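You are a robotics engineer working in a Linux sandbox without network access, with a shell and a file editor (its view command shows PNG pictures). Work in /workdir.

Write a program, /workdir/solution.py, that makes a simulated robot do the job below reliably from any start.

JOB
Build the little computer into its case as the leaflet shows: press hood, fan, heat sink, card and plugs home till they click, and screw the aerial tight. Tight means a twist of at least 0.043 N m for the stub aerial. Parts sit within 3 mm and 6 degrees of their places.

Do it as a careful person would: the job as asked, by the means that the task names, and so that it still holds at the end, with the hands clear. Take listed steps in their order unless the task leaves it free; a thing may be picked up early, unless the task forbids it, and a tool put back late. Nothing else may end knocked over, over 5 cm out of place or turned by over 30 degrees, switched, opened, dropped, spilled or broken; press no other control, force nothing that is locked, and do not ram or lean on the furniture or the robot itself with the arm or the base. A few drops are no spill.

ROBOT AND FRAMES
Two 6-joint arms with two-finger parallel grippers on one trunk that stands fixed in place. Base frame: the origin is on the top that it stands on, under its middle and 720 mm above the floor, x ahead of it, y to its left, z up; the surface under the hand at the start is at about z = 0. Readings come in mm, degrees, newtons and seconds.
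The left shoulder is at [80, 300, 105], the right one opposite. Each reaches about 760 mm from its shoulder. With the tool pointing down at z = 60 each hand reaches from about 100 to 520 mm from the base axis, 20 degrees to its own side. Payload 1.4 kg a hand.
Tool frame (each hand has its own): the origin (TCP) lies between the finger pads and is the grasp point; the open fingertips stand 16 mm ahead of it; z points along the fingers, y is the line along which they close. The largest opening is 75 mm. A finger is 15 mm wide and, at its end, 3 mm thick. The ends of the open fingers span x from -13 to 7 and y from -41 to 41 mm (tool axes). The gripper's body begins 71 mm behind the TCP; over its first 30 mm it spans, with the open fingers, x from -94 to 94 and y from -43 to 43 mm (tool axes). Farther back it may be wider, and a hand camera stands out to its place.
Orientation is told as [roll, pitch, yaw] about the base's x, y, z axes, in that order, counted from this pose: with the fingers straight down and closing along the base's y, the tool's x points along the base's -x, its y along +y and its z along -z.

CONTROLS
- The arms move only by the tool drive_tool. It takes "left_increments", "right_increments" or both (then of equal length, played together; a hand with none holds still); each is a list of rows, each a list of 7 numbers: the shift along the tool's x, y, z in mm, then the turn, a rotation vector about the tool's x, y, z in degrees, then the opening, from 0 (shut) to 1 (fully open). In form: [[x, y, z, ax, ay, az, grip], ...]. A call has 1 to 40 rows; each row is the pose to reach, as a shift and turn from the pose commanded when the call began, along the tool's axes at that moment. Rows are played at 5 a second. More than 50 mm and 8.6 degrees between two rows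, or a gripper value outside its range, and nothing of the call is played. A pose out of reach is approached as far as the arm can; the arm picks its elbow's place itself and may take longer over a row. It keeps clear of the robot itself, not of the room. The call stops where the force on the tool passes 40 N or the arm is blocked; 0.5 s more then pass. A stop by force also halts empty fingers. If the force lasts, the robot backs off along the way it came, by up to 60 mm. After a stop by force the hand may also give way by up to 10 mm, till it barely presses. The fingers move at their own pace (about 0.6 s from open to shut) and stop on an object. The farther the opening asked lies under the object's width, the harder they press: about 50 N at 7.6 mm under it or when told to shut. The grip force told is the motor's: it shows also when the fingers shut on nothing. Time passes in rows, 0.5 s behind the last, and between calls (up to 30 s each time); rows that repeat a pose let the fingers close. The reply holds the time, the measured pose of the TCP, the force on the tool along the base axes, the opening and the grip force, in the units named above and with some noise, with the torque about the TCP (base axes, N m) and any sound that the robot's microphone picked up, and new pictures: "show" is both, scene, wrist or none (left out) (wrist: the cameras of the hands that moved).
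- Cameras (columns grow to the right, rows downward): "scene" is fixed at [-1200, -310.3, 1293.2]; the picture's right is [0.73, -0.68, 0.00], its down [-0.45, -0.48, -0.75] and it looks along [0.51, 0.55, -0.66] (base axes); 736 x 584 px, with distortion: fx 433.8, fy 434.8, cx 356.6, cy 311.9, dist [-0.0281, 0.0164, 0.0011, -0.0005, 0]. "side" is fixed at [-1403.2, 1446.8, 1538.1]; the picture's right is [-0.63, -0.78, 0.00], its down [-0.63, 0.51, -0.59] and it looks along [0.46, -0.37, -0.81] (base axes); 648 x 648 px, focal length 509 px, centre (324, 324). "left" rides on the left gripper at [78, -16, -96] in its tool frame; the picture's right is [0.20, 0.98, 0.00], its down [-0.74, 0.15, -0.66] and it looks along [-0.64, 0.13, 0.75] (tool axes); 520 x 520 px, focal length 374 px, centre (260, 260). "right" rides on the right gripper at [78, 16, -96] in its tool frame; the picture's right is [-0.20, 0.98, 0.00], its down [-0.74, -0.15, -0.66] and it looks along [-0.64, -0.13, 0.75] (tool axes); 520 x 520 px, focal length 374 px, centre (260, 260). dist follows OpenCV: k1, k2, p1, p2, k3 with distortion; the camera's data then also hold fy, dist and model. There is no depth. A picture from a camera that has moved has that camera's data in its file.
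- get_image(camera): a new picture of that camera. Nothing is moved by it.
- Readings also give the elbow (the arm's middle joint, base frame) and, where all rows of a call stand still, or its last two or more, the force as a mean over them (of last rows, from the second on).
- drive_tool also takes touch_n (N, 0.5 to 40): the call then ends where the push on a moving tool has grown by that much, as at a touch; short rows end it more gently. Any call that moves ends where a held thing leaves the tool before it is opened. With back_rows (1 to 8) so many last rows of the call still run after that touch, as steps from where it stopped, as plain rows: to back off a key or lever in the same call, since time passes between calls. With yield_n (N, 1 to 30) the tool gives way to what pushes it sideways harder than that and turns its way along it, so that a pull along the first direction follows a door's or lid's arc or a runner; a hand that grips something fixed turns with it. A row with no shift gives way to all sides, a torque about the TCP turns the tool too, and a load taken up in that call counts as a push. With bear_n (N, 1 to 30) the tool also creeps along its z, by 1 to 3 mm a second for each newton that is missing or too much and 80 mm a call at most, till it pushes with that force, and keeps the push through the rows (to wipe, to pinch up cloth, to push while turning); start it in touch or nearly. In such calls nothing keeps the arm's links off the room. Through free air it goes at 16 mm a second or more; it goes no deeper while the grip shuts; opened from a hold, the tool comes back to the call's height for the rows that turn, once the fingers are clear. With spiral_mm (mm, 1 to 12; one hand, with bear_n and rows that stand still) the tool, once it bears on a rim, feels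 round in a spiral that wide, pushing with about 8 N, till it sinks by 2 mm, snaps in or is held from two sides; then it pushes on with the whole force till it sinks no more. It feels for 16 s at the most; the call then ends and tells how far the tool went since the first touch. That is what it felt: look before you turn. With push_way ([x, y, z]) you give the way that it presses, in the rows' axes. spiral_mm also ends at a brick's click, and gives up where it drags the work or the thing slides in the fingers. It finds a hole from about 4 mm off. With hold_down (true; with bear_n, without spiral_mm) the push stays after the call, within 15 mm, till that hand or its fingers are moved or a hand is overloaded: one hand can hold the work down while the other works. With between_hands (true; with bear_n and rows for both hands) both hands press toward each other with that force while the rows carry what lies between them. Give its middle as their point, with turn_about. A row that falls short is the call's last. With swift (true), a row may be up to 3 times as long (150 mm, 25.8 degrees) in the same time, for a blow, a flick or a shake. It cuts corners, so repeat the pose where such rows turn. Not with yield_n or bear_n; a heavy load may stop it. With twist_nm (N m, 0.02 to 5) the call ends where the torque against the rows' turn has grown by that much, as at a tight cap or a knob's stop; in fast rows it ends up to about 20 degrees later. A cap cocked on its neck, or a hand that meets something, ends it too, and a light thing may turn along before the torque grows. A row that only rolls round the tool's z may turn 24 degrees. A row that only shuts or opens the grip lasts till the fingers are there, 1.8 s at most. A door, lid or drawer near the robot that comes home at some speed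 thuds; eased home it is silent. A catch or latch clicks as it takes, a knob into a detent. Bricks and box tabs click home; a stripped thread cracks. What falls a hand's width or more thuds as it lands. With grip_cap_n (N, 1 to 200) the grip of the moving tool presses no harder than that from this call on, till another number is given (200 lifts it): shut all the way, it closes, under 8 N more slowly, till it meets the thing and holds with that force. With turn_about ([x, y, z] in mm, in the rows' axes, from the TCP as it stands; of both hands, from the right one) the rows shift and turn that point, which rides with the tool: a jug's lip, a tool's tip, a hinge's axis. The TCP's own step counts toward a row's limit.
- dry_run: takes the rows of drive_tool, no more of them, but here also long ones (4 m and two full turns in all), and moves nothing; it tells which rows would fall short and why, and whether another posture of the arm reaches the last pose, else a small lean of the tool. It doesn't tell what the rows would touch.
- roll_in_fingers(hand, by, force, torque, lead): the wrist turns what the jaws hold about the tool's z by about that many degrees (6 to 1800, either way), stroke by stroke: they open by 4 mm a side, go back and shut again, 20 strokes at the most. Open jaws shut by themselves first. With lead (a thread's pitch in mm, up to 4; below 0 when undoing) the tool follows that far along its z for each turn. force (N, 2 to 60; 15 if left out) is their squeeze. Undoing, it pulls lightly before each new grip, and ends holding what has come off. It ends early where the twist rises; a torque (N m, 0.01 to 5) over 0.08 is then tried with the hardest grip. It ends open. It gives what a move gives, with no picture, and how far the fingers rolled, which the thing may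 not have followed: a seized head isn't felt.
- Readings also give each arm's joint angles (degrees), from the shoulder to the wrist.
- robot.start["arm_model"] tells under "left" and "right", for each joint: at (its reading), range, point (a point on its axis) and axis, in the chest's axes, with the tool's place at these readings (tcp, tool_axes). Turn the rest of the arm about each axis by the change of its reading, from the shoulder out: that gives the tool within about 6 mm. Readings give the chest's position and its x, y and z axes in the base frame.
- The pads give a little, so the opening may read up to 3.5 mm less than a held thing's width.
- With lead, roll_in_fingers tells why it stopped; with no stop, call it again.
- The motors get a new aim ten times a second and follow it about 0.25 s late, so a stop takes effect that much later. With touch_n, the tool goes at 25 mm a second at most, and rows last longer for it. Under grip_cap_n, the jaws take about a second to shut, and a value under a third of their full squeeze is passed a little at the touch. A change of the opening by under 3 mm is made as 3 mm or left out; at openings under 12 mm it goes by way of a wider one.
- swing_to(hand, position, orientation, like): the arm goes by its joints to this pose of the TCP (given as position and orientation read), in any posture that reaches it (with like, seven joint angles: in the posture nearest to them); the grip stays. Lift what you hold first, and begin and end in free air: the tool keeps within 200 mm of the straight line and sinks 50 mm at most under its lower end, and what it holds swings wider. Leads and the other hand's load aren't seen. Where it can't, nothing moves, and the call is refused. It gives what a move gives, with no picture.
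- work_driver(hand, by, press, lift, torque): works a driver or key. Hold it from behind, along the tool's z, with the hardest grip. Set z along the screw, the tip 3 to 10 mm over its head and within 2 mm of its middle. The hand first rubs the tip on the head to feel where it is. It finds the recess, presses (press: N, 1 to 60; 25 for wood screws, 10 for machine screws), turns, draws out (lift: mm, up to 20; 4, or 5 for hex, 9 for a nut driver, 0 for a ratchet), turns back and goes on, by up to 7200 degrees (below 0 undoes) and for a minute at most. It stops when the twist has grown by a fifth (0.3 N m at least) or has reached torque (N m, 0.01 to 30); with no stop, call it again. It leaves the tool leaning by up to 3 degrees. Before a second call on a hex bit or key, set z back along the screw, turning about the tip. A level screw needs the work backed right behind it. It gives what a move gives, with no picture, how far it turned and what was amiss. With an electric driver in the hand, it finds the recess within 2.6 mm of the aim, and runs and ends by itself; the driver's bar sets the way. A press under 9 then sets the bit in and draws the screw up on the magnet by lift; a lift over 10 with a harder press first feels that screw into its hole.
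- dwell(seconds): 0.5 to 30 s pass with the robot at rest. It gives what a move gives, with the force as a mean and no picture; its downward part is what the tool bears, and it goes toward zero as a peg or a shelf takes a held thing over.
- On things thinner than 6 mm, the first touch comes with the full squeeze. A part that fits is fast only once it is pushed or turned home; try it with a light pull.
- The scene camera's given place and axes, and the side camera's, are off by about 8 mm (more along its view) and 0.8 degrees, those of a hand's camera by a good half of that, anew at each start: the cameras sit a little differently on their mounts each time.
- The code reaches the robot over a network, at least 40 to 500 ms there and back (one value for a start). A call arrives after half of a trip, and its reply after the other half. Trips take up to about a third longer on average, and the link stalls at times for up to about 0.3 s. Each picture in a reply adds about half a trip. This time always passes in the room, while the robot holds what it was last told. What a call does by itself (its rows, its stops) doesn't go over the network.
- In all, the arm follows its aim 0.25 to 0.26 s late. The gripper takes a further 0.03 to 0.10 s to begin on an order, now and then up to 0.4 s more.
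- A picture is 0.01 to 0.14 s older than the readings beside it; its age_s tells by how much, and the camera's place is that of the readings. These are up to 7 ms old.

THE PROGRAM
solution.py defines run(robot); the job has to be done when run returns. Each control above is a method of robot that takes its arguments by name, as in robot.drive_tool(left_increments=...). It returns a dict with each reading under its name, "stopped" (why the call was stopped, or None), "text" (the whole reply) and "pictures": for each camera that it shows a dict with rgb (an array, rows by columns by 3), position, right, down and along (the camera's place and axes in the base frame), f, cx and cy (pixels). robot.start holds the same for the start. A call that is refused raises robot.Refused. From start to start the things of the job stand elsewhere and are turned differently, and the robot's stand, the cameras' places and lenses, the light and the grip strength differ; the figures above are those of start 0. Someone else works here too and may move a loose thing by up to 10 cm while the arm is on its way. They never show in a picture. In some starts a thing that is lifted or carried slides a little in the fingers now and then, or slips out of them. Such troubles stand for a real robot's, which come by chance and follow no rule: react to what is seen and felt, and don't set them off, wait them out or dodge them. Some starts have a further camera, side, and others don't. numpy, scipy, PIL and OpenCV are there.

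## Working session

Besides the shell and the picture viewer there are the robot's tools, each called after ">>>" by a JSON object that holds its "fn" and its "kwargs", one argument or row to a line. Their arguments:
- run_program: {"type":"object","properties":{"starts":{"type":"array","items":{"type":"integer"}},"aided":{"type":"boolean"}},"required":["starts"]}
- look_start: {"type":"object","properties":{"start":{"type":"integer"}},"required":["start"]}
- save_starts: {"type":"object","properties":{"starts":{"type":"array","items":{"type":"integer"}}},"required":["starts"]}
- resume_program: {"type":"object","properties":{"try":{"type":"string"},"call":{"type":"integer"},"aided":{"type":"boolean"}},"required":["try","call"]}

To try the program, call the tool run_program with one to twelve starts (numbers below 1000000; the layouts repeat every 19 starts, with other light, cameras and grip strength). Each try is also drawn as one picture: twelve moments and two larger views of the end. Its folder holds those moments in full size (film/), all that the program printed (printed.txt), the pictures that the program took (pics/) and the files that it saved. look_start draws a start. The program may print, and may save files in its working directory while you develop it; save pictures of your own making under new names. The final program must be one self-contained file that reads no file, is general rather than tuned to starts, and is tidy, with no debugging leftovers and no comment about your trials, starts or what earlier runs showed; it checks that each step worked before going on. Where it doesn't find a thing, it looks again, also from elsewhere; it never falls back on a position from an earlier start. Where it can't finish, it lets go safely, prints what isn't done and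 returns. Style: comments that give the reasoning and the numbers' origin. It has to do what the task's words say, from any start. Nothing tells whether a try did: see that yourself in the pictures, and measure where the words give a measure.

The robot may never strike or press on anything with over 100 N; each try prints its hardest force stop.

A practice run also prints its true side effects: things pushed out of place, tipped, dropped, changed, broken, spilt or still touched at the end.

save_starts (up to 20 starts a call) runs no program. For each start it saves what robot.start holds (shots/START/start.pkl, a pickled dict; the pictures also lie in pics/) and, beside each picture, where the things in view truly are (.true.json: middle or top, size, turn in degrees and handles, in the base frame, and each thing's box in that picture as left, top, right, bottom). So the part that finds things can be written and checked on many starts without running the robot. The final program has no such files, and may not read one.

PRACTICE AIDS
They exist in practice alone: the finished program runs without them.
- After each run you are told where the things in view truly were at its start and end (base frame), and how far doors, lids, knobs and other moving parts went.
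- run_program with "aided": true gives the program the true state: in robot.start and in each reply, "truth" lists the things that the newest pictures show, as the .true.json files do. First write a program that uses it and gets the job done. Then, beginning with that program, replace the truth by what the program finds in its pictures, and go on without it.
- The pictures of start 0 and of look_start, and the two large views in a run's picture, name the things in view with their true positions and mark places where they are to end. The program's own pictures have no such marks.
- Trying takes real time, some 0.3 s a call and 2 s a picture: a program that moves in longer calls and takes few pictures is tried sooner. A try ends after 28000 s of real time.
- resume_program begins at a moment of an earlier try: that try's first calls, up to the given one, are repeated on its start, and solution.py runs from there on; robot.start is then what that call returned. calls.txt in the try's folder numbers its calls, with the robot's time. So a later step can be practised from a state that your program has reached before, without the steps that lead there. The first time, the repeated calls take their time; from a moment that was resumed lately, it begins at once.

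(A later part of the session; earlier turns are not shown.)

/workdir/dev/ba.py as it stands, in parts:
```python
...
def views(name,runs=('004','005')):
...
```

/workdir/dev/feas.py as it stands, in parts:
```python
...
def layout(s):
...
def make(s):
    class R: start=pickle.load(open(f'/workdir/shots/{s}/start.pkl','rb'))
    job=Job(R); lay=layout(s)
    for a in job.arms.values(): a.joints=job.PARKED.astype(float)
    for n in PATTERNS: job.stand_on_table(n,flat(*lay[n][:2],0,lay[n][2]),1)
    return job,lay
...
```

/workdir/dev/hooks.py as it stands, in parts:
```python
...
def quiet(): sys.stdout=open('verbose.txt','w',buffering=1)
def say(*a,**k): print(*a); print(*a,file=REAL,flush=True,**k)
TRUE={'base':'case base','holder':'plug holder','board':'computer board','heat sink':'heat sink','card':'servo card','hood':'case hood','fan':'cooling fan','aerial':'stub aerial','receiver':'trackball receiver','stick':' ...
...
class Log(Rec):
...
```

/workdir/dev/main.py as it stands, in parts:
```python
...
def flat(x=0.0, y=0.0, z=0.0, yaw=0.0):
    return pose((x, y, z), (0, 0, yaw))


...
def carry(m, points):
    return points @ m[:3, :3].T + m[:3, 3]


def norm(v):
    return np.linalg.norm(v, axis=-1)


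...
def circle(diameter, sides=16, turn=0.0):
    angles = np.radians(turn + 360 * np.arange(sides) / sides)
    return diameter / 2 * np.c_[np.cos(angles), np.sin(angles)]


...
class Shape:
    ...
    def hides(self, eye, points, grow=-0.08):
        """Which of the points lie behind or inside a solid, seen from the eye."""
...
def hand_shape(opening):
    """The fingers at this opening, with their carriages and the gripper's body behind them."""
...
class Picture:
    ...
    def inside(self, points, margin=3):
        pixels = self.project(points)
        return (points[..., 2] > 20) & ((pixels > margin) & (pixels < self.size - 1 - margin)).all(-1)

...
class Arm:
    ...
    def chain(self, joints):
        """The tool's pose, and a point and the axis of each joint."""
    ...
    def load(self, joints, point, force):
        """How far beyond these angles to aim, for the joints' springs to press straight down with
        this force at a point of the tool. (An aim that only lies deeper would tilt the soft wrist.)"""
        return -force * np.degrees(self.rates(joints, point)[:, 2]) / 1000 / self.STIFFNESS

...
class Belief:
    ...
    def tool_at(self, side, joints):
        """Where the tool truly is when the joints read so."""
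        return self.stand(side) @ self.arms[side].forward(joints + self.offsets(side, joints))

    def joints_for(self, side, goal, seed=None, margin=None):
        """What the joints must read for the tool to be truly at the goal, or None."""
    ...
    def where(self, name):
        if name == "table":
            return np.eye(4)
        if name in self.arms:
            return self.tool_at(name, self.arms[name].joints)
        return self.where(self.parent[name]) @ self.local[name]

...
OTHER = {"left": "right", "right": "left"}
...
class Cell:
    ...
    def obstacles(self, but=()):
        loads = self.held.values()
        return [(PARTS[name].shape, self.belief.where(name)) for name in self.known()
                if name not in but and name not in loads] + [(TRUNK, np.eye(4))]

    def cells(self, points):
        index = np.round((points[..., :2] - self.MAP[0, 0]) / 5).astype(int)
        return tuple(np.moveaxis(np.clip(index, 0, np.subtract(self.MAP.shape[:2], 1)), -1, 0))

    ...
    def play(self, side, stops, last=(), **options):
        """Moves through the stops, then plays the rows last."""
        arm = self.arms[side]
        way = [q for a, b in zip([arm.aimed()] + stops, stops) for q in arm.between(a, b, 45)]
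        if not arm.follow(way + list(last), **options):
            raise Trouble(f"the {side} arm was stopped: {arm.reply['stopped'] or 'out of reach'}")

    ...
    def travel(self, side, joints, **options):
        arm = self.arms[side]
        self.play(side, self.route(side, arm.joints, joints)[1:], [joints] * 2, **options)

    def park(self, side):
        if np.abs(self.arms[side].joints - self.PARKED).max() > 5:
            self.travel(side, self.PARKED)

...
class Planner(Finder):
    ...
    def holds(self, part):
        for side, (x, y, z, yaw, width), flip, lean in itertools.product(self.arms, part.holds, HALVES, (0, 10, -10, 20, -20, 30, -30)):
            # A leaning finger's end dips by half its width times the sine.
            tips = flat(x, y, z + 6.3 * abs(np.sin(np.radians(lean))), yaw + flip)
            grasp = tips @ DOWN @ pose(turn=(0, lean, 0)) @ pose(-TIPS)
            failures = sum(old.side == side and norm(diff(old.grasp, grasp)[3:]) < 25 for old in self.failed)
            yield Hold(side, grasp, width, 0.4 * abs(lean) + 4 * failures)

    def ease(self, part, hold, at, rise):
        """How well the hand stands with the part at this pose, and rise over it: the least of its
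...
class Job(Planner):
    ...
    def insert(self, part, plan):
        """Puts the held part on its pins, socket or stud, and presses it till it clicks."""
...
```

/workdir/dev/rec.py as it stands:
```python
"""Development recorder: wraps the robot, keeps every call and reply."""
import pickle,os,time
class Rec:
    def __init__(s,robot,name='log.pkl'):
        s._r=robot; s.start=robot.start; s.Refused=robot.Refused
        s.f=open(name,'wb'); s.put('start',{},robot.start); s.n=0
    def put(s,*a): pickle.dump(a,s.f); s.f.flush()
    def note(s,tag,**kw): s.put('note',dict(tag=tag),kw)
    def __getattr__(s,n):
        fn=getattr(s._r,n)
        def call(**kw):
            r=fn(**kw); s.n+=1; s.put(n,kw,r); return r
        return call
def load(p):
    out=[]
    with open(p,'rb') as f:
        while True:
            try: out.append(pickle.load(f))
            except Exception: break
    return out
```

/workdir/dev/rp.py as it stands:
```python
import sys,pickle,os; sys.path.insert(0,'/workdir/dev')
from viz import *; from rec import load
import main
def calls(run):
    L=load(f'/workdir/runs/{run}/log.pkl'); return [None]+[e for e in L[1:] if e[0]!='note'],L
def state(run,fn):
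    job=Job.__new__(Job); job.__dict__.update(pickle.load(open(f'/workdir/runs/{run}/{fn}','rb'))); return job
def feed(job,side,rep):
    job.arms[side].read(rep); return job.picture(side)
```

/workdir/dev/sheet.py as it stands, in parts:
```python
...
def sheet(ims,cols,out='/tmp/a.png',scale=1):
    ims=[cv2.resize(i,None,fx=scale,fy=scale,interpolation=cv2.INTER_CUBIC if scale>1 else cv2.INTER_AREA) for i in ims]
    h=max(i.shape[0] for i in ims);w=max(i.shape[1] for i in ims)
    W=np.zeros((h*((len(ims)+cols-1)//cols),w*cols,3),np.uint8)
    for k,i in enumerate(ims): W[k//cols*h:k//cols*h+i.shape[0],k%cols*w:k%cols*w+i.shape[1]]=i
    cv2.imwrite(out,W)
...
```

```bash
cd /workdir/dev; cat > _t.py <<'E'
from feas import *
for s in (10,12,13):
  job,lay=make(s); print(s,lay)
  for n,part in PARTS.items():
    if not part.host: continue
    if n=='card':
        at=job.belief.where(n)
        for h in job.holds(part):
            if h.cost==0:
                tool=at@h.grasp; j=job.belief.joints_for(h.side,tool)
                print(h.side,h.width,round(job.ease(part,h,at,20),1),j,[round(gap(hand_shape(round(h.width+6)),tool,*o,8),1) for o in job.obstacles([n])],[round(job.ease(part,h,job.belief.where('board')@flat(*part.seat,t),21),1) for t in (0,180)])
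        break
    job.belief.put(n,part.host,flat(*part.seat),[1]*6); job.seated.append(n)
E
python _t.py
```

```text
10 {'base': (251.0, 11.0, 171.0), 'holder': (298.0, -145.0, -85.0), 'board': (115.0, 165.0, -136.0), 'heat sink': (280.0, 165.0, 5.0), 'card': (165.0, -252.0, 34.0), 'hood': (419.0, 186.0, 85.0), 'fan': (192.0, -137.0, 138.0), 'aerial': (321.0, -173.0, -85.0), 'receiver': (281.0, -175.0, -85.0), 'stick': (276.0, -119.0, -85.0)}
left 4.7 -inf None [8, 8, 8, 8, 8, 8, 8, 8, 8, np.float64(-44.5)] [np.float64(-10.9), np.float64(10.8)]
left 4.7 -inf None [8, 8, 8, 8, 8, 8, 8, 8, 8, np.float64(-37.5)] [np.float64(10.8), np.float64(-10.9)]
left 33 -inf None [8, 8, 8, 8, 8, 8, 8, 8, 8, np.float64(-2.5)] [np.float64(7.0), np.float64(-17.2)]
left 33 -inf None [8, 8, 8, 8, 8, 8, 8, 8, 8, np.float64(-2.5)] [np.float64(-17.2), np.float64(7.0)]
right 4.7 -89.9 [ 27.15 -22.74 144.74  57.73  90.01  -6.85] [8, 8, 8, 8, 8, 8, 8, 8, 8, np.float64(-44.5)] [np.float64(6.6), np.float64(10.8)]
right 4.7 -49.3 [ 19.16 -48.66 154.67  73.64  89.99 165.16] [8, 8, 8, 8, 8, 8, 8, 8, 8, np.float64(-37.5)] [np.float64(10.8), np.float64(6.6)]
right 33 -5.2 [ 45.72 -34.61 150.92  63.39  90.06 -78.28] [8, 8, 8, 8, 8, 8, 8, 8, 8, np.float64(-2.5)] [np.float64(-34.9), np.float64(3.0)]
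right 33 -3.5 [  5.72 -30.59 149.23  61.07  89.95  61.72] [8, 8, 8, 8, 8, 8, 8, 8, 8, np.float64(-2.5)] [np.float64(3.0), np.float64(-34.9)]
12 {'base': (183.0, 33.0, 178.0), 'holder': (273.0, -184.0, -95.0), 'board': (34.0, 153.0, 120.0), 'heat sink': (334.0, 50.0, -85.0), 'card': (149.0, -291.0, 51.0), 'hood': (326.0, 154.0, -93.0), 'fan': (128.0, -94.0, 126.0), 'aerial': (291.0, -216.0, -95.0), 'receiver': (251.0, -210.0, -95.0), 'stick': (256.0, -155.0, -95.0)}
left 4.7 -inf None [8, 8, 8, 8, 8, 8, 8, 8, 8, np.float64(-30.7)] [np.float64(5.7), np.float64(10.8)]
left 4.7 -inf None [8, 8, 8, 8, 8, 8, 8, 8, 8, np.float64(-45.4)] [np.float64(10.8), np.float64(5.7)]
left 33 -inf None [8, 8, 8, 8, 8, 8, 8, 8, 8, np.float64(-53.3)] [np.float64(7.0), np.float64(-32.7)]
left 33 -inf None [8, 8, 8, 8, 8, 8, 8, 8, 8, np.float64(-31.1)] [np.float64(-32.7), np.float64(7.0)]
right 4.7 -4.0 [ 19.95 -32.62 149.71  62.65  90.03 -31.05] [8, 8, 8, 8, 8, 8, 8, 8, 8, np.float64(-30.7)] [np.float64(10.8), np.float64(10.8)]
right 4.7 -15.6 [-21.26 -51.15 155.23  75.62  89.95 107.75] [8, 8, 8, 8, 8, 8, 8, 8, 8, np.float64(-45.4)] [np.float64(10.8), np.float64(10.8)]
right 33 -15.8 [  32.57  -51.3   155.71   75.29   90.05 -108.43] [8, 8, 8, 8, 8, 8, 8, 8, 8, np.float64(-53.3)] [np.float64(-39.6), np.float64(3.0)]
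right 33 -4.3 [ -8.33 -32.4  150.08  62.05  89.98  30.68] [8, 8, 8, 8, 8, 8, 8, 8, 8, np.float64(-31.1)] [np.float64(3.0), np.float64(-39.6)]
13 {'base': (260.0, 138.0, -93.0), 'holder': (214.0, -65.0, -88.0), 'board': (104.0, 124.0, 127.0), 'heat sink': (89.0, -3.0, -131.0), 'card': (146.0, 258.0, -12.0), 'hood': (408.0, 375.0, 112.0), 'fan': (294.0, -1.0, -7.0), 'aerial': (235.0, -94.0, -88.0), 'receiver': (195.0, -94.0, -88.0), 'stick': (193.0, -38.0, -88.0)}
left 4.7 -2.0 [ 21.69 -28.38 147.74  60.38  89.99   9.69] [8, 8, 8, 8, 8, 8, 8, 8, 8, np.float64(-49.0)] [np.float64(10.8), np.float64(3.3)]
left 4.7 -39.4 [  36.68  -55.04  155.81   78.9    90.02 -155.32] [8, 8, 8, 8, 8, 8, 8, 8, 8, np.float64(-58.5)] [np.float64(3.3), np.float64(10.8)]
left 33 -7.5 [  0.28 -41.45 153.3   67.87  89.95  78.27] [8, 8, 8, 8, 8, 8, 8, 8, 8, np.float64(-23.6)] [np.float64(7.0), np.float64(-27.5)]
left 33 -5.5 [ 47.21 -35.34 151.22  63.85  90.05 -54.79] [8, 8, 8, 8, 8, 8, 8, 8, 8, np.float64(-23.6)] [np.float64(-27.5), np.float64(7.0)]
right 4.7 -inf None [8, 8, 8, 8, 8, 8, 8, 8, 8, np.float64(-49.0)] [np.float64(-39.1), -inf]
right 4.7 -inf None [8, 8, 8, 8, 8, 8, 8, 8, 8, np.float64(-58.5)] [-inf, np.float64(-39.1)]
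right 33 -inf None [8, 8, 8, 8, 8, 8, 8, 8, 8, np.float64(-23.6)] [-inf, np.float64(-2.9)]
right 33 -inf None [8, 8, 8, 8, 8, 8, 8, 8, 8, np.float64(-23.6)] [np.float64(-2.9), -inf]
```

```bash
cd /workdir; cat > solution.py <<'E'
import sys; sys.path.insert(0,'/workdir/dev')
from hooks import *
def run(robot):
    quiet(); robot=Log(robot); job=Job(robot); views=[]; truth={t['name']:t for t in robot.start['truth']}; every=list(robot.start['truth'])
    for side in job.arms: job.play(side,[job.PARKED])
    for sweep in job.SWEEPS:
        for side in job.arms:
            job.park(OTHER[side])
            for joints in sweep:
                job.travel(side,joints,grip=0,show='wrist'); views.append((side,robot.last))
                for t in robot.last['truth']: truth.setdefault(t['name'],t); every.append(t)
    for side in job.arms: job.park(side)
    n=os.path.basename(os.getcwd())
    pickle.dump(dict(start=robot.start,views=views,truth=truth,every=every),open('survey.pkl','wb'))
    say(len(truth),[n for n in TRUE if TRUE[n] not in truth],robot.last['time_s'])
E
python -c "
import pickle;s=pickle.load(open('shots/0/start.pkl','rb'));print(s['arm_model']['right'])"; df -h /workdir | tail -1
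```

```text
{'at': [0.64, 25.25, 0.0, 73.72, 81.43, 89.54, 0.72], 'range': [[-148.0, 173.0], [-88.0, 118.0], [0.0, 0.0], [2.0, 175.0], [-88.0, 88.0], [2.0, 178.0], [-118.0, 118.0]], 'point': [[60.0, -300.0, -40.9], [80.0, -299.8, 0.0], [80.0, -299.8, 0.0], [192.6, -298.5, 238.8], [444.0, -295.7, 259.9], [482.9, -295.3, 185.6], [443.2, -295.4, 150.6]], 'axis': [[0.0, 0.0, 1.0], [-0.0112, 0.9999, 0.0], [0.0, 0.0, 0.0], [-0.0112, 0.9999, 0.0], [-0.0112, 0.9999, 0.0], [-0.9999, -0.0112, 0.0071], [-0.0071, 0.0079, -0.9999]], 'slides': [False, False, False, False, False, False, False], 'tcp': [398.3, -294.3, 19.9], 'tool_axes': [[-1.0, 0.0014, 0.0072], [0.0014, 1.0, 0.0079], [-0.0071, 0.0079, -0.9999]]}
/dev/vda        252G  3.9G   78G   5% /
```

>>> {"fn": "run_program", "kwargs": {
  "starts": [41,43,46,47,49,52,53,51],
  "aided": true
}}

```text
start 41: the program ran to its end; ended at 76 s after 30 calls; force stops 0; side effects: none; picture: runs/019_start41/film.png
truly, at the start (base frame, mm): case base middle [328.0, -59.0, 12.0], turned 72.0 degrees; computer board middle [212.0, 98.0, 9.0], turned 114.0 degrees; servo card middle [255.0, -199.0, 13.0], turned -174.0 degrees; case hood middle [377.0, 143.0, 22.0], turned -61.0 degrees; cooling fan middle [182.0, -151.0, 8.0], turned -61.0 degrees; stub aerial middle [321.0, -328.0, 58.0], turned -86.0 degrees; memory stick middle [277.0, -273.0, 41.0], turned -86.0 degrees; wrist rest middle [307.0, 330.0, 12.0], turned 0.0 degrees; plug holder middle [299.0, -300.0, 11.0], turned -86.0 degrees; key cap middle [347.0, 420.0, 8.0], turned -90.0 degrees; trackball ball middle [331.0, -426.0, 25.0], turned 39.0 degrees; small dish middle [331.0, -426.0, 11.0], turned -63.0 degrees; leaflet middle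 [552.0, -179.0, 118.0], turned -87.0 degrees; small dish middle [232.0, 245.0, 11.0], turned -90.0 degrees; resin ball middle [427.0, 485.0, 33.0], turned -90.0 degrees; ball rest middle [427.0, 485.0, 6.0], turned -90.0 degrees
truly, at the end (base frame, mm): case base middle [328.0, -59.0, 12.0], turned 72.0 degrees; computer board middle [212.0, 98.0, 9.0], turned 114.0 degrees; servo card middle [255.0, -199.0, 13.0], turned -174.0 degrees; case hood middle [377.0, 143.0, 22.0], turned -61.0 degrees; cooling fan middle [182.0, -151.0, 8.0], turned -61.0 degrees; stub aerial middle [321.0, -328.0, 58.0], turned -86.0 degrees; trackball receiver middle [281.0, -329.0, 37.0], turned -86.0 degrees; memory stick middle [277.0, -273.0, 41.0], turned -86.0 degrees; wrist rest middle [307.0, 330.0, 12.0], turned 0.0 degrees; plug holder middle [299.0, -300.0, 11.0], turned -86.0 degrees; trackball ball middle [331.0, -426.0, 25.0], turned 39.0 degrees; switch board middle [222.0, 445.0, 7.0], turned -90.0 degrees; small dish middle [331.0, -426.0, 11.0], turned -63.0 degrees; key cap middle [347.0, 420.0, 8.0], turned -90.0 degrees; small dish middle [232.0, 245.0, 11.0], turned -90.0 degrees; key cap middle [347.0, 485.0, 8.0], turned -90.0 degrees
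22 [] 75.9

start 43: the program ran to its end; ended at 78 s after 30 calls; force stops 0; side effects: none; picture: runs/019_start43/film.png
truly, at the start (base frame, mm): case base middle [301.0, -321.0, 12.0], turned 83.0 degrees; computer board middle [354.0, -171.0, 9.0], turned 49.0 degrees; heat sink middle [132.0, -152.0, 9.0], turned 59.0 degrees; servo card middle [144.0, -402.0, 13.0], turned 165.0 degrees; case hood middle [444.0, -30.0, 22.0], turned 84.0 degrees; cooling fan middle [203.0, -253.0, 8.0], turned 54.0 degrees; stub aerial middle [207.0, -561.0, 58.0], turned -76.0 degrees; trackball receiver middle [168.0, -568.0, 37.0], turned -76.0 degrees; memory stick middle [154.0, -514.0, 41.0], turned -76.0 degrees; resin ball middle [427.0, 235.0, 33.0], turned -90.0 degrees; ball rest middle [427.0, 235.0, 6.0], turned -90.0 degrees; key cap middle [347.0, 235.0, 8.0], turned -90.0 degrees; trackball base middle [311.0, 380.0, 36.0], turned -90.0 degrees; key switch middle [287.0, 240.0, 11.0], turned -90.0 degrees; leaflet middle [549.0, -361.0, 118.0], turned -88.0 degrees; key cap middle [347.0, 170.0, 8.0], turned -90.0 degrees
truly, at the end (base frame, mm): case base middle [301.0, -321.0, 12.0], turned 83.0 degrees; computer board middle [354.0, -171.0, 9.0], turned 49.0 degrees; heat sink middle [132.0, -152.0, 9.0], turned 59.0 degrees; servo card middle [144.0, -402.0, 13.0], turned 165.0 degrees; case hood middle [444.0, -30.0, 22.0], turned 84.0 degrees; cooling fan middle [203.0, -253.0, 8.0], turned 54.0 degrees; stub aerial middle [207.0, -561.0, 58.0], turned -76.0 degrees; trackball receiver middle [168.0, -568.0, 37.0], turned -76.0 degrees; memory stick middle [154.0, -514.0, 41.0], turned -76.0 degrees; trackball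 base middle [311.0, 380.0, 36.0], turned -90.0 degrees; key switch middle [287.0, 240.0, 11.0], turned -90.0 degrees; wheel sensor middle [229.0, 525.0, 27.0], turned -90.0 degrees; wheel sensor middle [285.0, 525.0, 27.0], turned -90.0 degrees; key cap middle [347.0, 235.0, 8.0], turned -90.0 degrees; switch board middle [222.0, 195.0, 7.0], turned -90.0 degrees; key switch middle [287.0, 185.0, 11.0], turned -90.0 degrees
24 [] 77.6

start 46: the program crashed; ended at 34 s after 14 calls; force stops 0; side effects: none; picture: runs/019_start46/film.png
truly, at the start (base frame, mm): case base middle [187.0, 14.0, 12.0], turned 170.0 degrees; computer board middle [244.0, 172.0, 9.0], turned -34.0 degrees; heat sink middle [367.0, 91.0, 9.0], turned 94.0 degrees; servo card middle [147.0, 115.0, 13.0], turned -137.0 degrees; case hood middle [299.0, 313.0, 22.0], turned 98.0 degrees; cooling fan middle [109.0, -188.0, 8.0], turned 17.0 degrees; stub aerial middle [243.0, -160.0, 58.0], turned -62.0 degrees; trackball receiver middle [207.0, -177.0, 37.0], turned -62.0 degrees; memory stick middle [181.0, -127.0, 41.0], turned -62.0 degrees; leaflet middle [523.0, 136.0, 118.0], turned -92.0 degrees; trackball ball middle [178.0, -291.0, 25.0], turned -11.0 degrees; small dish middle [178.0, -291.0, 11.0], turned -113.0 degrees; wrist rest middle [257.0, 480.0, 12.0], turned 0.0 degrees; small dish middle [182.0, 395.0, 11.0], turned -90.0 degrees; plug holder middle [212.0, -143.0, 11.0], turned -62.0 degrees; key cap middle [297.0, 570.0, 8.0], turned -90.0 degrees
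truly, at the end (base frame, mm): case base middle [187.0, 14.0, 12.0], turned 170.0 degrees; computer board middle [244.0, 172.0, 9.0], turned -34.0 degrees; heat sink middle [367.0, 91.0, 9.0], turned 94.0 degrees; servo card middle [147.0, 115.0, 13.0], turned -137.0 degrees; case hood middle [299.0, 313.0, 22.0], turned 98.0 degrees; cooling fan middle [109.0, -188.0, 8.0], turned 17.0 degrees; stub aerial middle [243.0, -160.0, 58.0], turned -62.0 degrees; trackball receiver middle [207.0, -177.0, 37.0], turned -62.0 degrees; memory stick middle [181.0, -127.0, 41.0], turned -62.0 degrees; small dish middle [182.0, 395.0, 11.0], turned -90.0 degrees; wrist rest middle [257.0, 480.0, 12.0], turned 0.0 degrees; key cap middle [297.0, 570.0, 8.0], turned -90.0 degrees; key switch middle [237.0, 585.0, 11.0], turned -90.0 degrees; trackball ball middle [178.0, -291.0, 25.0], turned -11.0 degrees; switch board middle [172.0, 595.0, 7.0], turned -90.0 degrees; small dish middle [178.0, -291.0, 11.0], turned -113.0 degrees
Traceback (most recent call last):
  File "solution.py", line 10, in run
    job.travel(side,joints,grip=0,show='wrist'); views.append((side,robot.last))
    ~~~~~~~~~~^^^^^^^^^^^^^^^^^^^^^^^^^^^^^^^^^
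  File "/workdir/dev/main.py", line 1018, in travel
    self.play(side, self.route(side, arm.joints, joints)[1:], [joints] * 2, **options)
    ~~~~~~~~~^^^^^^^^^^^^^^^^^^^^^^^^^^^^^^^^^^^^^^^^^^^^^^^^^^^^^^^^^^^^^^^^^^^^^^^^^
  File "/workdir/dev/main.py", line 1005, in play
    raise Trouble(f"the {side} arm was stopped: {arm.reply['stopped'] or 'out of reach'}")
main.Trouble: the right arm was stopped: stopped in row 4 (right hand): the arm was blocked; the commanded pose is now the measured one

start 47: the program ran to its end; ended at 75 s after 30 calls; force stops 0; side effects: none; picture: runs/019_start47/film.png
truly, at the start (base frame, mm): case base middle [180.0, 9.0, 12.0], turned -42.0 degrees; computer board middle [172.0, 179.0, 9.0], turned 79.0 degrees; heat sink middle [52.0, 65.0, 9.0], turned 24.0 degrees; case hood middle [296.0, 217.0, 22.0], turned -4.0 degrees; cooling fan middle [20.0, -105.0, 8.0], turned 93.0 degrees; stub aerial middle [247.0, -190.0, 58.0], turned -82.0 degrees; trackball receiver middle [207.0, -193.0, 37.0], turned -82.0 degrees; memory stick middle [199.0, -138.0, 41.0], turned -82.0 degrees; leaflet middle [481.0, -100.0, 118.0], turned -90.0 degrees; wrist rest middle [257.0, 430.0, 12.0], turned 0.0 degrees; trackball ball middle [194.0, -348.0, 25.0], turned 26.0 degrees; small dish middle [194.0, -348.0, 11.0], turned -76.0 degrees; small dish middle [182.0, 345.0, 11.0], turned -90.0 degrees; plug holder middle [223.0, -163.0, 11.0], turned -82.0 degrees; key cap middle [297.0, 520.0, 8.0], turned -90.0 degrees; resin ball middle [377.0, 585.0, 33.0], turned -90.0 degrees
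truly, at the end (base frame, mm): case base middle [180.0, 9.0, 12.0], turned -42.0 degrees; computer board middle [172.0, 179.0, 9.0], turned 79.0 degrees; heat sink middle [52.0, 65.0, 9.0], turned 24.0 degrees; servo card middle [252.0, -247.0, 13.0], turned -63.0 degrees; case hood middle [296.0, 217.0, 22.0], turned -4.0 degrees; cooling fan middle [20.0, -105.0, 8.0], turned 93.0 degrees; stub aerial middle [247.0, -190.0, 58.0], turned -82.0 degrees; trackball receiver middle [207.0, -193.0, 37.0], turned -82.0 degrees; memory stick middle [199.0, -138.0, 41.0], turned -82.0 degrees; trackball ball middle [194.0, -348.0, 25.0], turned 26.0 degrees; small dish middle [194.0, -348.0, 11.0], turned -76.0 degrees; wrist rest middle [257.0, 430.0, 12.0], turned 0.0 degrees; small dish middle [182.0, 345.0, 11.0], turned -90.0 degrees; key cap middle [297.0, 520.0, 8.0], turned -90.0 degrees; key switch middle [237.0, 535.0, 11.0], turned -90.0 degrees; plug holder middle [223.0, -163.0, 11.0], turned -82.0 degrees
18 [] 74.5

start 49: the program ran to its end; ended at 73 s after 30 calls; force stops 0; side effects: none; picture: runs/019_start49/film.png
truly, at the start (base frame, mm): case base middle [335.0, -60.0, 12.0], turned -104.0 degrees; computer board middle [201.0, 185.0, 9.0], turned 132.0 degrees; heat sink middle [343.0, -186.0, 9.0], turned -29.0 degrees; servo card middle [188.0, 16.0, 13.0], turned -5.0 degrees; case hood middle [433.0, 284.0, 22.0], turned 34.0 degrees; cooling fan middle [218.0, -334.0, 8.0], turned -129.0 degrees; stub aerial middle [187.0, -178.0, 58.0], turned -111.0 degrees; trackball receiver middle [151.0, -161.0, 37.0], turned -111.0 degrees; memory stick middle [171.0, -109.0, 41.0], turned -111.0 degrees; trackball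 ball middle [384.0, -302.0, 25.0], turned 27.0 degrees; small dish middle [384.0, -302.0, 11.0], turned -75.0 degrees; wrist rest middle [307.0, 380.0, 12.0], turned 0.0 degrees; small dish middle [232.0, 295.0, 11.0], turned -90.0 degrees; key cap middle [347.0, 470.0, 8.0], turned -90.0 degrees; key switch middle [287.0, 485.0, 11.0], turned -90.0 degrees; resin ball middle [427.0, 535.0, 33.0], turned -90.0 degrees
truly, at the end (base frame, mm): case base middle [335.0, -60.0, 12.0], turned -104.0 degrees; computer board middle [201.0, 185.0, 9.0], turned 132.0 degrees; heat sink middle [343.0, -186.0, 9.0], turned -29.0 degrees; servo card middle [188.0, 16.0, 13.0], turned -5.0 degrees; case hood middle [433.0, 284.0, 22.0], turned 34.0 degrees; cooling fan middle [218.0, -334.0, 8.0], turned -129.0 degrees; stub aerial middle [187.0, -178.0, 58.0], turned -111.0 degrees; trackball receiver middle [151.0, -161.0, 37.0], turned -111.0 degrees; memory stick middle [171.0, -109.0, 41.0], turned -111.0 degrees; wrist rest middle [307.0, 380.0, 12.0], turned 0.0 degrees; small dish middle [232.0, 295.0, 11.0], turned -90.0 degrees; trackball ball middle [384.0, -302.0, 25.0], turned 27.0 degrees; key switch middle [287.0, 485.0, 11.0], turned -90.0 degrees; small dish middle [384.0, -302.0, 11.0], turned -75.0 degrees; switch board middle [222.0, 495.0, 7.0], turned -90.0 degrees; key cap middle [347.0, 470.0, 8.0], turned -90.0 degrees
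19 [] 73.2

start 52: the program ran to its end; ended at 89 s after 30 calls; force stops 0; side effects: none; picture: runs/019_start52/film.png
truly, at the start (base frame, mm): case base middle [268.0, 28.0, 12.0], turned 98.0 degrees; computer board middle [126.0, 24.0, 9.0], turned 46.0 degrees; heat sink middle [202.0, 144.0, 9.0], turned -172.0 degrees; servo card middle [175.0, -88.0, 13.0], turned 143.0 degrees; case hood middle [433.0, 323.0, 22.0], turned 70.0 degrees; cooling fan middle [122.0, -134.0, 8.0], turned -18.0 degrees; stub aerial middle [237.0, -215.0, 58.0], turned -100.0 degrees; trackball receiver middle [198.0, -206.0, 37.0], turned -100.0 degrees; memory stick middle [207.0, -151.0, 41.0], turned -100.0 degrees; trackball ball middle [265.0, -320.0, 25.0], turned 50.0 degrees; small dish middle [265.0, -320.0, 11.0], turned -52.0 degrees; wrist rest middle [257.0, 430.0, 12.0], turned 0.0 degrees; plug holder middle [222.0, -182.0, 11.0], turned -100.0 degrees; small dish middle [182.0, 345.0, 11.0], turned -90.0 degrees; key cap middle [297.0, 520.0, 8.0], turned -90.0 degrees; leaflet middle [466.0, 17.0, 118.0], turned -89.0 degrees
truly, at the end (base frame, mm): case base middle [268.0, 28.0, 12.0], turned 98.0 degrees; computer board middle [126.0, 24.0, 9.0], turned 46.0 degrees; heat sink middle [202.0, 144.0, 9.0], turned -172.0 degrees; servo card middle [175.0, -88.0, 13.0], turned 143.0 degrees; case hood middle [433.0, 323.0, 22.0], turned 70.0 degrees; cooling fan middle [122.0, -134.0, 8.0], turned -18.0 degrees; stub aerial middle [237.0, -215.0, 58.0], turned -100.0 degrees; trackball receiver middle [198.0, -206.0, 37.0], turned -100.0 degrees; memory stick middle [207.0, -151.0, 41.0], turned -100.0 degrees; trackball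 ball middle [265.0, -320.0, 25.0], turned 50.0 degrees; small dish middle [265.0, -320.0, 11.0], turned -52.0 degrees; wrist rest middle [257.0, 430.0, 12.0], turned 0.0 degrees; small dish middle [182.0, 345.0, 11.0], turned -90.0 degrees; key cap middle [297.0, 520.0, 8.0], turned -90.0 degrees; plug holder middle [222.0, -182.0, 11.0], turned -100.0 degrees; switch board middle [172.0, 545.0, 7.0], turned -90.0 degrees
18 [] 88.3

start 53: the program ran to its end; ended at 74 s after 30 calls; force stops 0; side effects: none; picture: runs/019_start53/film.png
truly, at the start (base frame, mm): case base middle [338.0, -267.0, 12.0], turned -100.0 degrees; computer board middle [94.0, -101.0, 9.0], turned -136.0 degrees; heat sink middle [345.0, -384.0, 9.0], turned 60.0 degrees; servo card middle [341.0, -448.0, 13.0], turned 144.0 degrees; case hood middle [349.0, -32.0, 22.0], turned -69.0 degrees; cooling fan middle [210.0, -206.0, 8.0], turned -173.0 degrees; stub aerial middle [279.0, -473.0, 58.0], turned -91.0 degrees; trackball receiver middle [239.0, -470.0, 37.0], turned -91.0 degrees; memory stick middle [241.0, -414.0, 41.0], turned -91.0 degrees; resin ball middle [427.0, 335.0, 33.0], turned -90.0 degrees; trackball ball middle [149.0, -539.0, 25.0], turned 2.0 degrees; small dish middle [149.0, -539.0, 11.0], turned -100.0 degrees; ball rest middle [427.0, 335.0, 6.0], turned -90.0 degrees; key cap middle [347.0, 270.0, 8.0], turned -90.0 degrees; key cap middle [347.0, 335.0, 8.0], turned -90.0 degrees; key switch middle [287.0, 285.0, 11.0], turned -90.0 degrees
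truly, at the end (base frame, mm): case base middle [338.0, -267.0, 12.0], turned -100.0 degrees; computer board middle [94.0, -101.0, 9.0], turned -136.0 degrees; heat sink middle [345.0, -384.0, 9.0], turned 60.0 degrees; servo card middle [341.0, -448.0, 13.0], turned 144.0 degrees; case hood middle [349.0, -32.0, 22.0], turned -69.0 degrees; cooling fan middle [210.0, -206.0, 8.0], turned -173.0 degrees; stub aerial middle [279.0, -473.0, 58.0], turned -91.0 degrees; trackball receiver middle [239.0, -470.0, 37.0], turned -91.0 degrees; memory stick middle [241.0, -414.0, 41.0], turned -91.0 degrees; key switch middle [287.0, 340.0, 11.0], turned -90.0 degrees; key switch middle [287.0, 285.0, 11.0], turned -90.0 degrees; switch board middle [222.0, 295.0, 7.0], turned -90.0 degrees; plug holder middle [260.0, -442.0, 11.0], turned -91.0 degrees; key cap middle [347.0, 335.0, 8.0], turned -90.0 degrees; key cap middle [347.0, 270.0, 8.0], turned -90.0 degrees; trackball base middle [311.0, 480.0, 36.0], turned -90.0 degrees
23 [] 73.8

start 51: the program crashed; ended at 31 s after 13 calls; force stops 0; side effects: none; picture: runs/019_start51/film.png
truly, at the start (base frame, mm): case base middle [260.0, 138.0, 12.0], turned -93.0 degrees; computer board middle [104.0, 124.0, 9.0], turned 127.0 degrees; heat sink middle [89.0, -3.0, 9.0], turned -131.0 degrees; servo card middle [146.0, 258.0, 13.0], turned -12.0 degrees; case hood middle [408.0, 375.0, 22.0], turned 112.0 degrees; cooling fan middle [294.0, -1.0, 8.0], turned -7.0 degrees; stub aerial middle [235.0, -94.0, 58.0], turned -88.0 degrees; trackball receiver middle [195.0, -94.0, 37.0], turned -88.0 degrees; memory stick middle [193.0, -38.0, 41.0], turned -88.0 degrees; trackball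 ball middle [317.0, -227.0, 25.0], turned 45.0 degrees; small dish middle [317.0, -227.0, 11.0], turned -57.0 degrees; leaflet middle [473.0, 64.0, 118.0], turned -89.0 degrees; small dish middle [182.0, 445.0, 11.0], turned -90.0 degrees; wrist rest middle [257.0, 530.0, 12.0], turned 0.0 degrees; plug holder middle [214.0, -65.0, 11.0], turned -88.0 degrees; key cap middle [297.0, 620.0, 8.0], turned -90.0 degrees
truly, at the end (base frame, mm): case base middle [260.0, 138.0, 12.0], turned -93.0 degrees; computer board middle [104.0, 124.0, 9.0], turned 127.0 degrees; heat sink middle [89.0, -3.0, 9.0], turned -131.0 degrees; servo card middle [146.0, 258.0, 13.0], turned -12.0 degrees; case hood middle [408.0, 375.0, 22.0], turned 112.0 degrees; cooling fan middle [294.0, -1.0, 8.0], turned -7.0 degrees; stub aerial middle [235.0, -94.0, 58.0], turned -88.0 degrees; trackball receiver middle [195.0, -94.0, 37.0], turned -88.0 degrees; memory stick middle [193.0, -38.0, 41.0], turned -88.0 degrees; small dish middle [182.0, 445.0, 11.0], turned -90.0 degrees; wrist rest middle [257.0, 530.0, 12.0], turned 0.0 degrees; trackball ball middle [317.0, -227.0, 25.0], turned 45.0 degrees; small dish middle [317.0, -227.0, 11.0], turned -57.0 degrees; key cap middle [297.0, 620.0, 8.0], turned -90.0 degrees; key switch middle [237.0, 635.0, 11.0], turned -90.0 degrees; switch board middle [172.0, 645.0, 7.0], turned -90.0 degrees
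Traceback (most recent call last):
  File "solution.py", line 10, in run
    job.travel(side,joints,grip=0,show='wrist'); views.append((side,robot.last))
    ~~~~~~~~~~^^^^^^^^^^^^^^^^^^^^^^^^^^^^^^^^^
  File "/workdir/dev/main.py", line 1018, in travel
    self.play(side, self.route(side, arm.joints, joints)[1:], [joints] * 2, **options)
    ~~~~~~~~~^^^^^^^^^^^^^^^^^^^^^^^^^^^^^^^^^^^^^^^^^^^^^^^^^^^^^^^^^^^^^^^^^^^^^^^^^
  File "/workdir/dev/main.py", line 1005, in play
    raise Trouble(f"the {side} arm was stopped: {arm.reply['stopped'] or 'out of reach'}")
main.Trouble: the right arm was stopped: stopped in row 6 (right hand): the arm was blocked (forearm on something outside); the commanded pose is now the measured one
```

```bash
cd /workdir/runs; cat 019_start51/calls.txt | cut -c1-200; tail -5 019_start51/verbose.txt | cut -c1-400; tail -5 019_start46/verbose.txt| cut -c1-400; ls 019_start51 019_start51/film; cd ../dev; cat > _t.py <<'E'
from rp import *
for r in ('019_start51','019_start46'):
    C,L=calls(r)
    for c in C[-3:]: print(c[2]['right_joint angles'],c[2]['right_position'],c[2]['right_elbow'],c[2]['right_ft_force'],len(c[1].get('right_increments',[])))
E
python _t.py
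```

```text
1 1.5 s drive_tool
2 3.1 s drive_tool
3 6.0 s drive_tool
4 8.0 s drive_tool
5 10.0 s drive_tool
6 12.0 s drive_tool
7 14.2 s drive_tool
8 16.2 s drive_tool
9 22.0 s drive_tool
10 24.9 s drive_tool
11 26.9 s drive_tool
12 28.9 s drive_tool
13 30.8 s drive_tool
   [13 drive_tool t=30.8] stopped in row 6 (right hand): the arm was blocked (forearm on something outside); the commanded pose is now the measured one ['the right forearm leant on something, up to 16 N', 'stopped in row 6 (right hand): the arm was blocked (forearm on something outside); the commanded pose is now the measured one']
   [14 drive_tool t=33.8] stopped in row 4 (right hand): the arm was blocked; the commanded pose is now the measured one ['the right forearm leant on something, up to 23 N', 'stopped in row 4 (right hand): the arm was blocked; the commanded pose is now the measured one']
019_start51:
calls.txt
film
film.png
log.pkl
pics
printed.txt
solution.py
verbose.txt

019_start51/film:
00_0s.png
01_0s.png
02_6s.png
03_6s.png
04_12s.png
05_12s.png
06_22s.png
07_22s.png
08_29s.png
09_29s.png
10_31s.png
11_31s.png
[15.0, -19.9, 0.0, 105.1, 75.6, 55.4, 89.3] [248.6, -114.4, 257.5] [-7.0, -317.9, 353.0] [0.4, 0.8, 2.1] 6
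[-14.4, -19.9, 0.0, 105.1, 75.4, 55.5, 89.7] [316.2, -231.2, 258.0] [-8.1, -283.1, 353.0] [-0.5, 1.2, -0.1] 6
[-39.1, -19.8, 0.0, 104.9, 75.5, 55.7, 90.3] [322.0, -345.4, 257.9] [5.9, -256.0, 353.1] [0.1, 1.6, -1.1] 6
[-14.1, -19.6, 0.0, 104.9, 73.9, 54.9, 90.8] [322.0, -230.0, 261.5] [-6.1, -283.1, 353.9] [2.5, 0.1, 2.0] 6
[-43.9, -19.9, 0.0, 105.5, 73.8, 55.8, 91.0] [320.3, -369.9, 257.5] [10.1, -251.1, 352.9] [1.6, 1.7, -0.3] 6
[-55.7, -20.7, 0.0, 105.7, 76.1, 54.9, 89.0] [295.5, -411.4, 257.7] [19.2, -239.9, 352.0] [-1.7, 0.5, -0.6] 6
```

View /workdir/runs/019_start51/film.png

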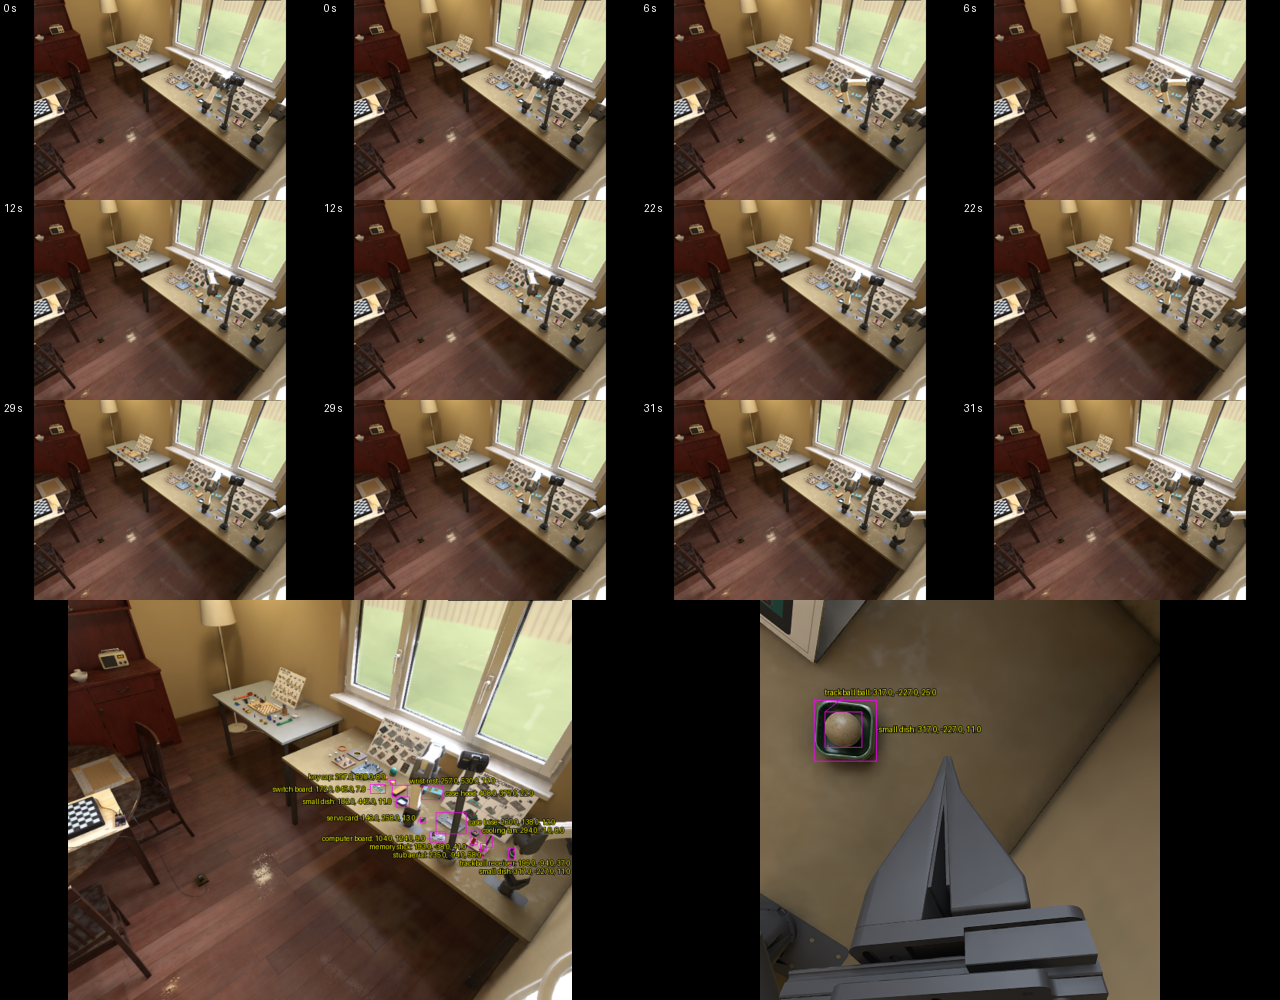

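```bash
cd /workdir; cd dev; grep "wrist rest" lay.txt | awk '{print $4}' | tr '\n' ' '; cat > _t.py <<'E'
from feas import *
job,lay=make(0); B=job.belief
print(job.arms['left'].axes[0])
G=np.dstack([job.MAP,np.full(job.MAP.shape[:2],10.)])
def cover(side,q):
    tool=B.tool_at(side,q); mount=B.local[side+' eye']; eye=tool@mount
    pic=Picture(job.robot.start['pictures'][side])
    seen=carry(inv(eye),G); v=pic.inside(seen,25); 
    v[v]=~hand_shape(0).hides(mount[:3,3],carry(inv(tool),G[v]),10)
    v[v]=~TRUNK.hides(eye[:3,3],G[v])
    d=G-eye[:3,3]; v&=(np.degrees(np.arctan2(norm(d[...,:2]),-d[...,2]))<42)
    return v
def ext(side,q):
    tool,pts,_=job.arms[side].chain(q); p=carry(tool,hand_shape(0).sparse)
    return [round(max(np.abs(p[:,1]).max(),np.abs(pts[:,1]).max()+45)),round(np.abs(p[:,1]).min()),round(p[:,2].min())],(tool@B.local[side+' eye'])[:3,2:].T.round(1).tolist()
S1=[[45,-20,105,75,55,90],[15,-20,105,75,55,90],[-12,-20,105,75,55,90],[10,-20,105,75,135,-90],[15,-25,112,87,150,-90]]
S2=[[60,-20,105,75,125,-90],[35,-20,105,75,125,-90],[30,-5,85,75,55,90],[0,-5,85,75,55,90],[-10,-25,115,86,75,90]]
ims=[]
for S in (S1,S2):
  tot=0
  for q in S:
    q=np.array(q,float); print(q,*ext('right',q))
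    tot=tot+cover('right',q)*1+cover('left',q)*1
  im=cv2.applyColorMap(np.uint8(np.clip(tot*50,0,255)),cv2.COLORMAP_VIRIDIS); im[tot==0]=200
  for s in range(19):
    for n,p in layout(s).items():
        if n in PATTERNS: cv2.circle(im,[int(c) for c in job.cells(np.array(p[:2]))[::-1]],1,(0,0,255),-1)
  ims.append(im[::-1,::-1][20:-25,30:-30].copy())
sheet(ims,2,scale=2.5)
E
python _t.py
```

```text
430.0, 380.0, 480.0, 330.0, 380.0, 430.0, 480.0, 480.0, 430.0, 380.0, 380.0, 430.0, 530.0, 430.0, 180.0, 430.0, 480.0, 330.0, 430.0, [ 0.  0. -1.]
[ 45. -20. 105.  75.  55.  90.] [395, 21, 239] [[0.2, 0.1, -1.0], [104.7, -56.4, 382.9]]
[ 15. -20. 105.  75.  55.  90.] [363, 78, 239] [[0.2, -0.0, -1.0], [220.5, -111.4, 382.9]]
[-12. -20. 105.  75.  55.  90.] [404, 167, 239] [[0.2, -0.1, -1.0], [288.6, -204.9, 382.9]]
[ 10. -20. 105.  75. 135. -90.] [437, 206, 244] [[0.5, 0.0, -0.9], [247.4, -405.1, 394.9]]
[ 15. -25. 112.  87. 150. -90.] [434, 202, 241] [[0.3, -0.3, -0.9], [221.6, -382.7, 413.1]]
[ 60. -20. 105.  75. 125. -90.] [406, 61, 239] [[0.1, 0.4, -0.9], [269.0, -219.1, 372.1]]
[ 35. -20. 105.  75. 125. -90.] [385, 116, 239] [[0.3, 0.3, -0.9], [283.6, -315.0, 372.1]]
[30. -5. 85. 75. 55. 90.] [347, 9, 278] [[0.3, 0.1, -1.0], [221.4, -44.5, 421.6]]
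[ 0. -5. 85. 75. 55. 90.] [355, 130, 278] [[0.3, -0.1, -1.0], [327.5, -159.4, 421.6]]
[-10. -25. 115.  86.  75.  90.] [390, 164, 164] [[-0.1, -0.4, -0.9], [257.7, -196.0, 296.4]]
```

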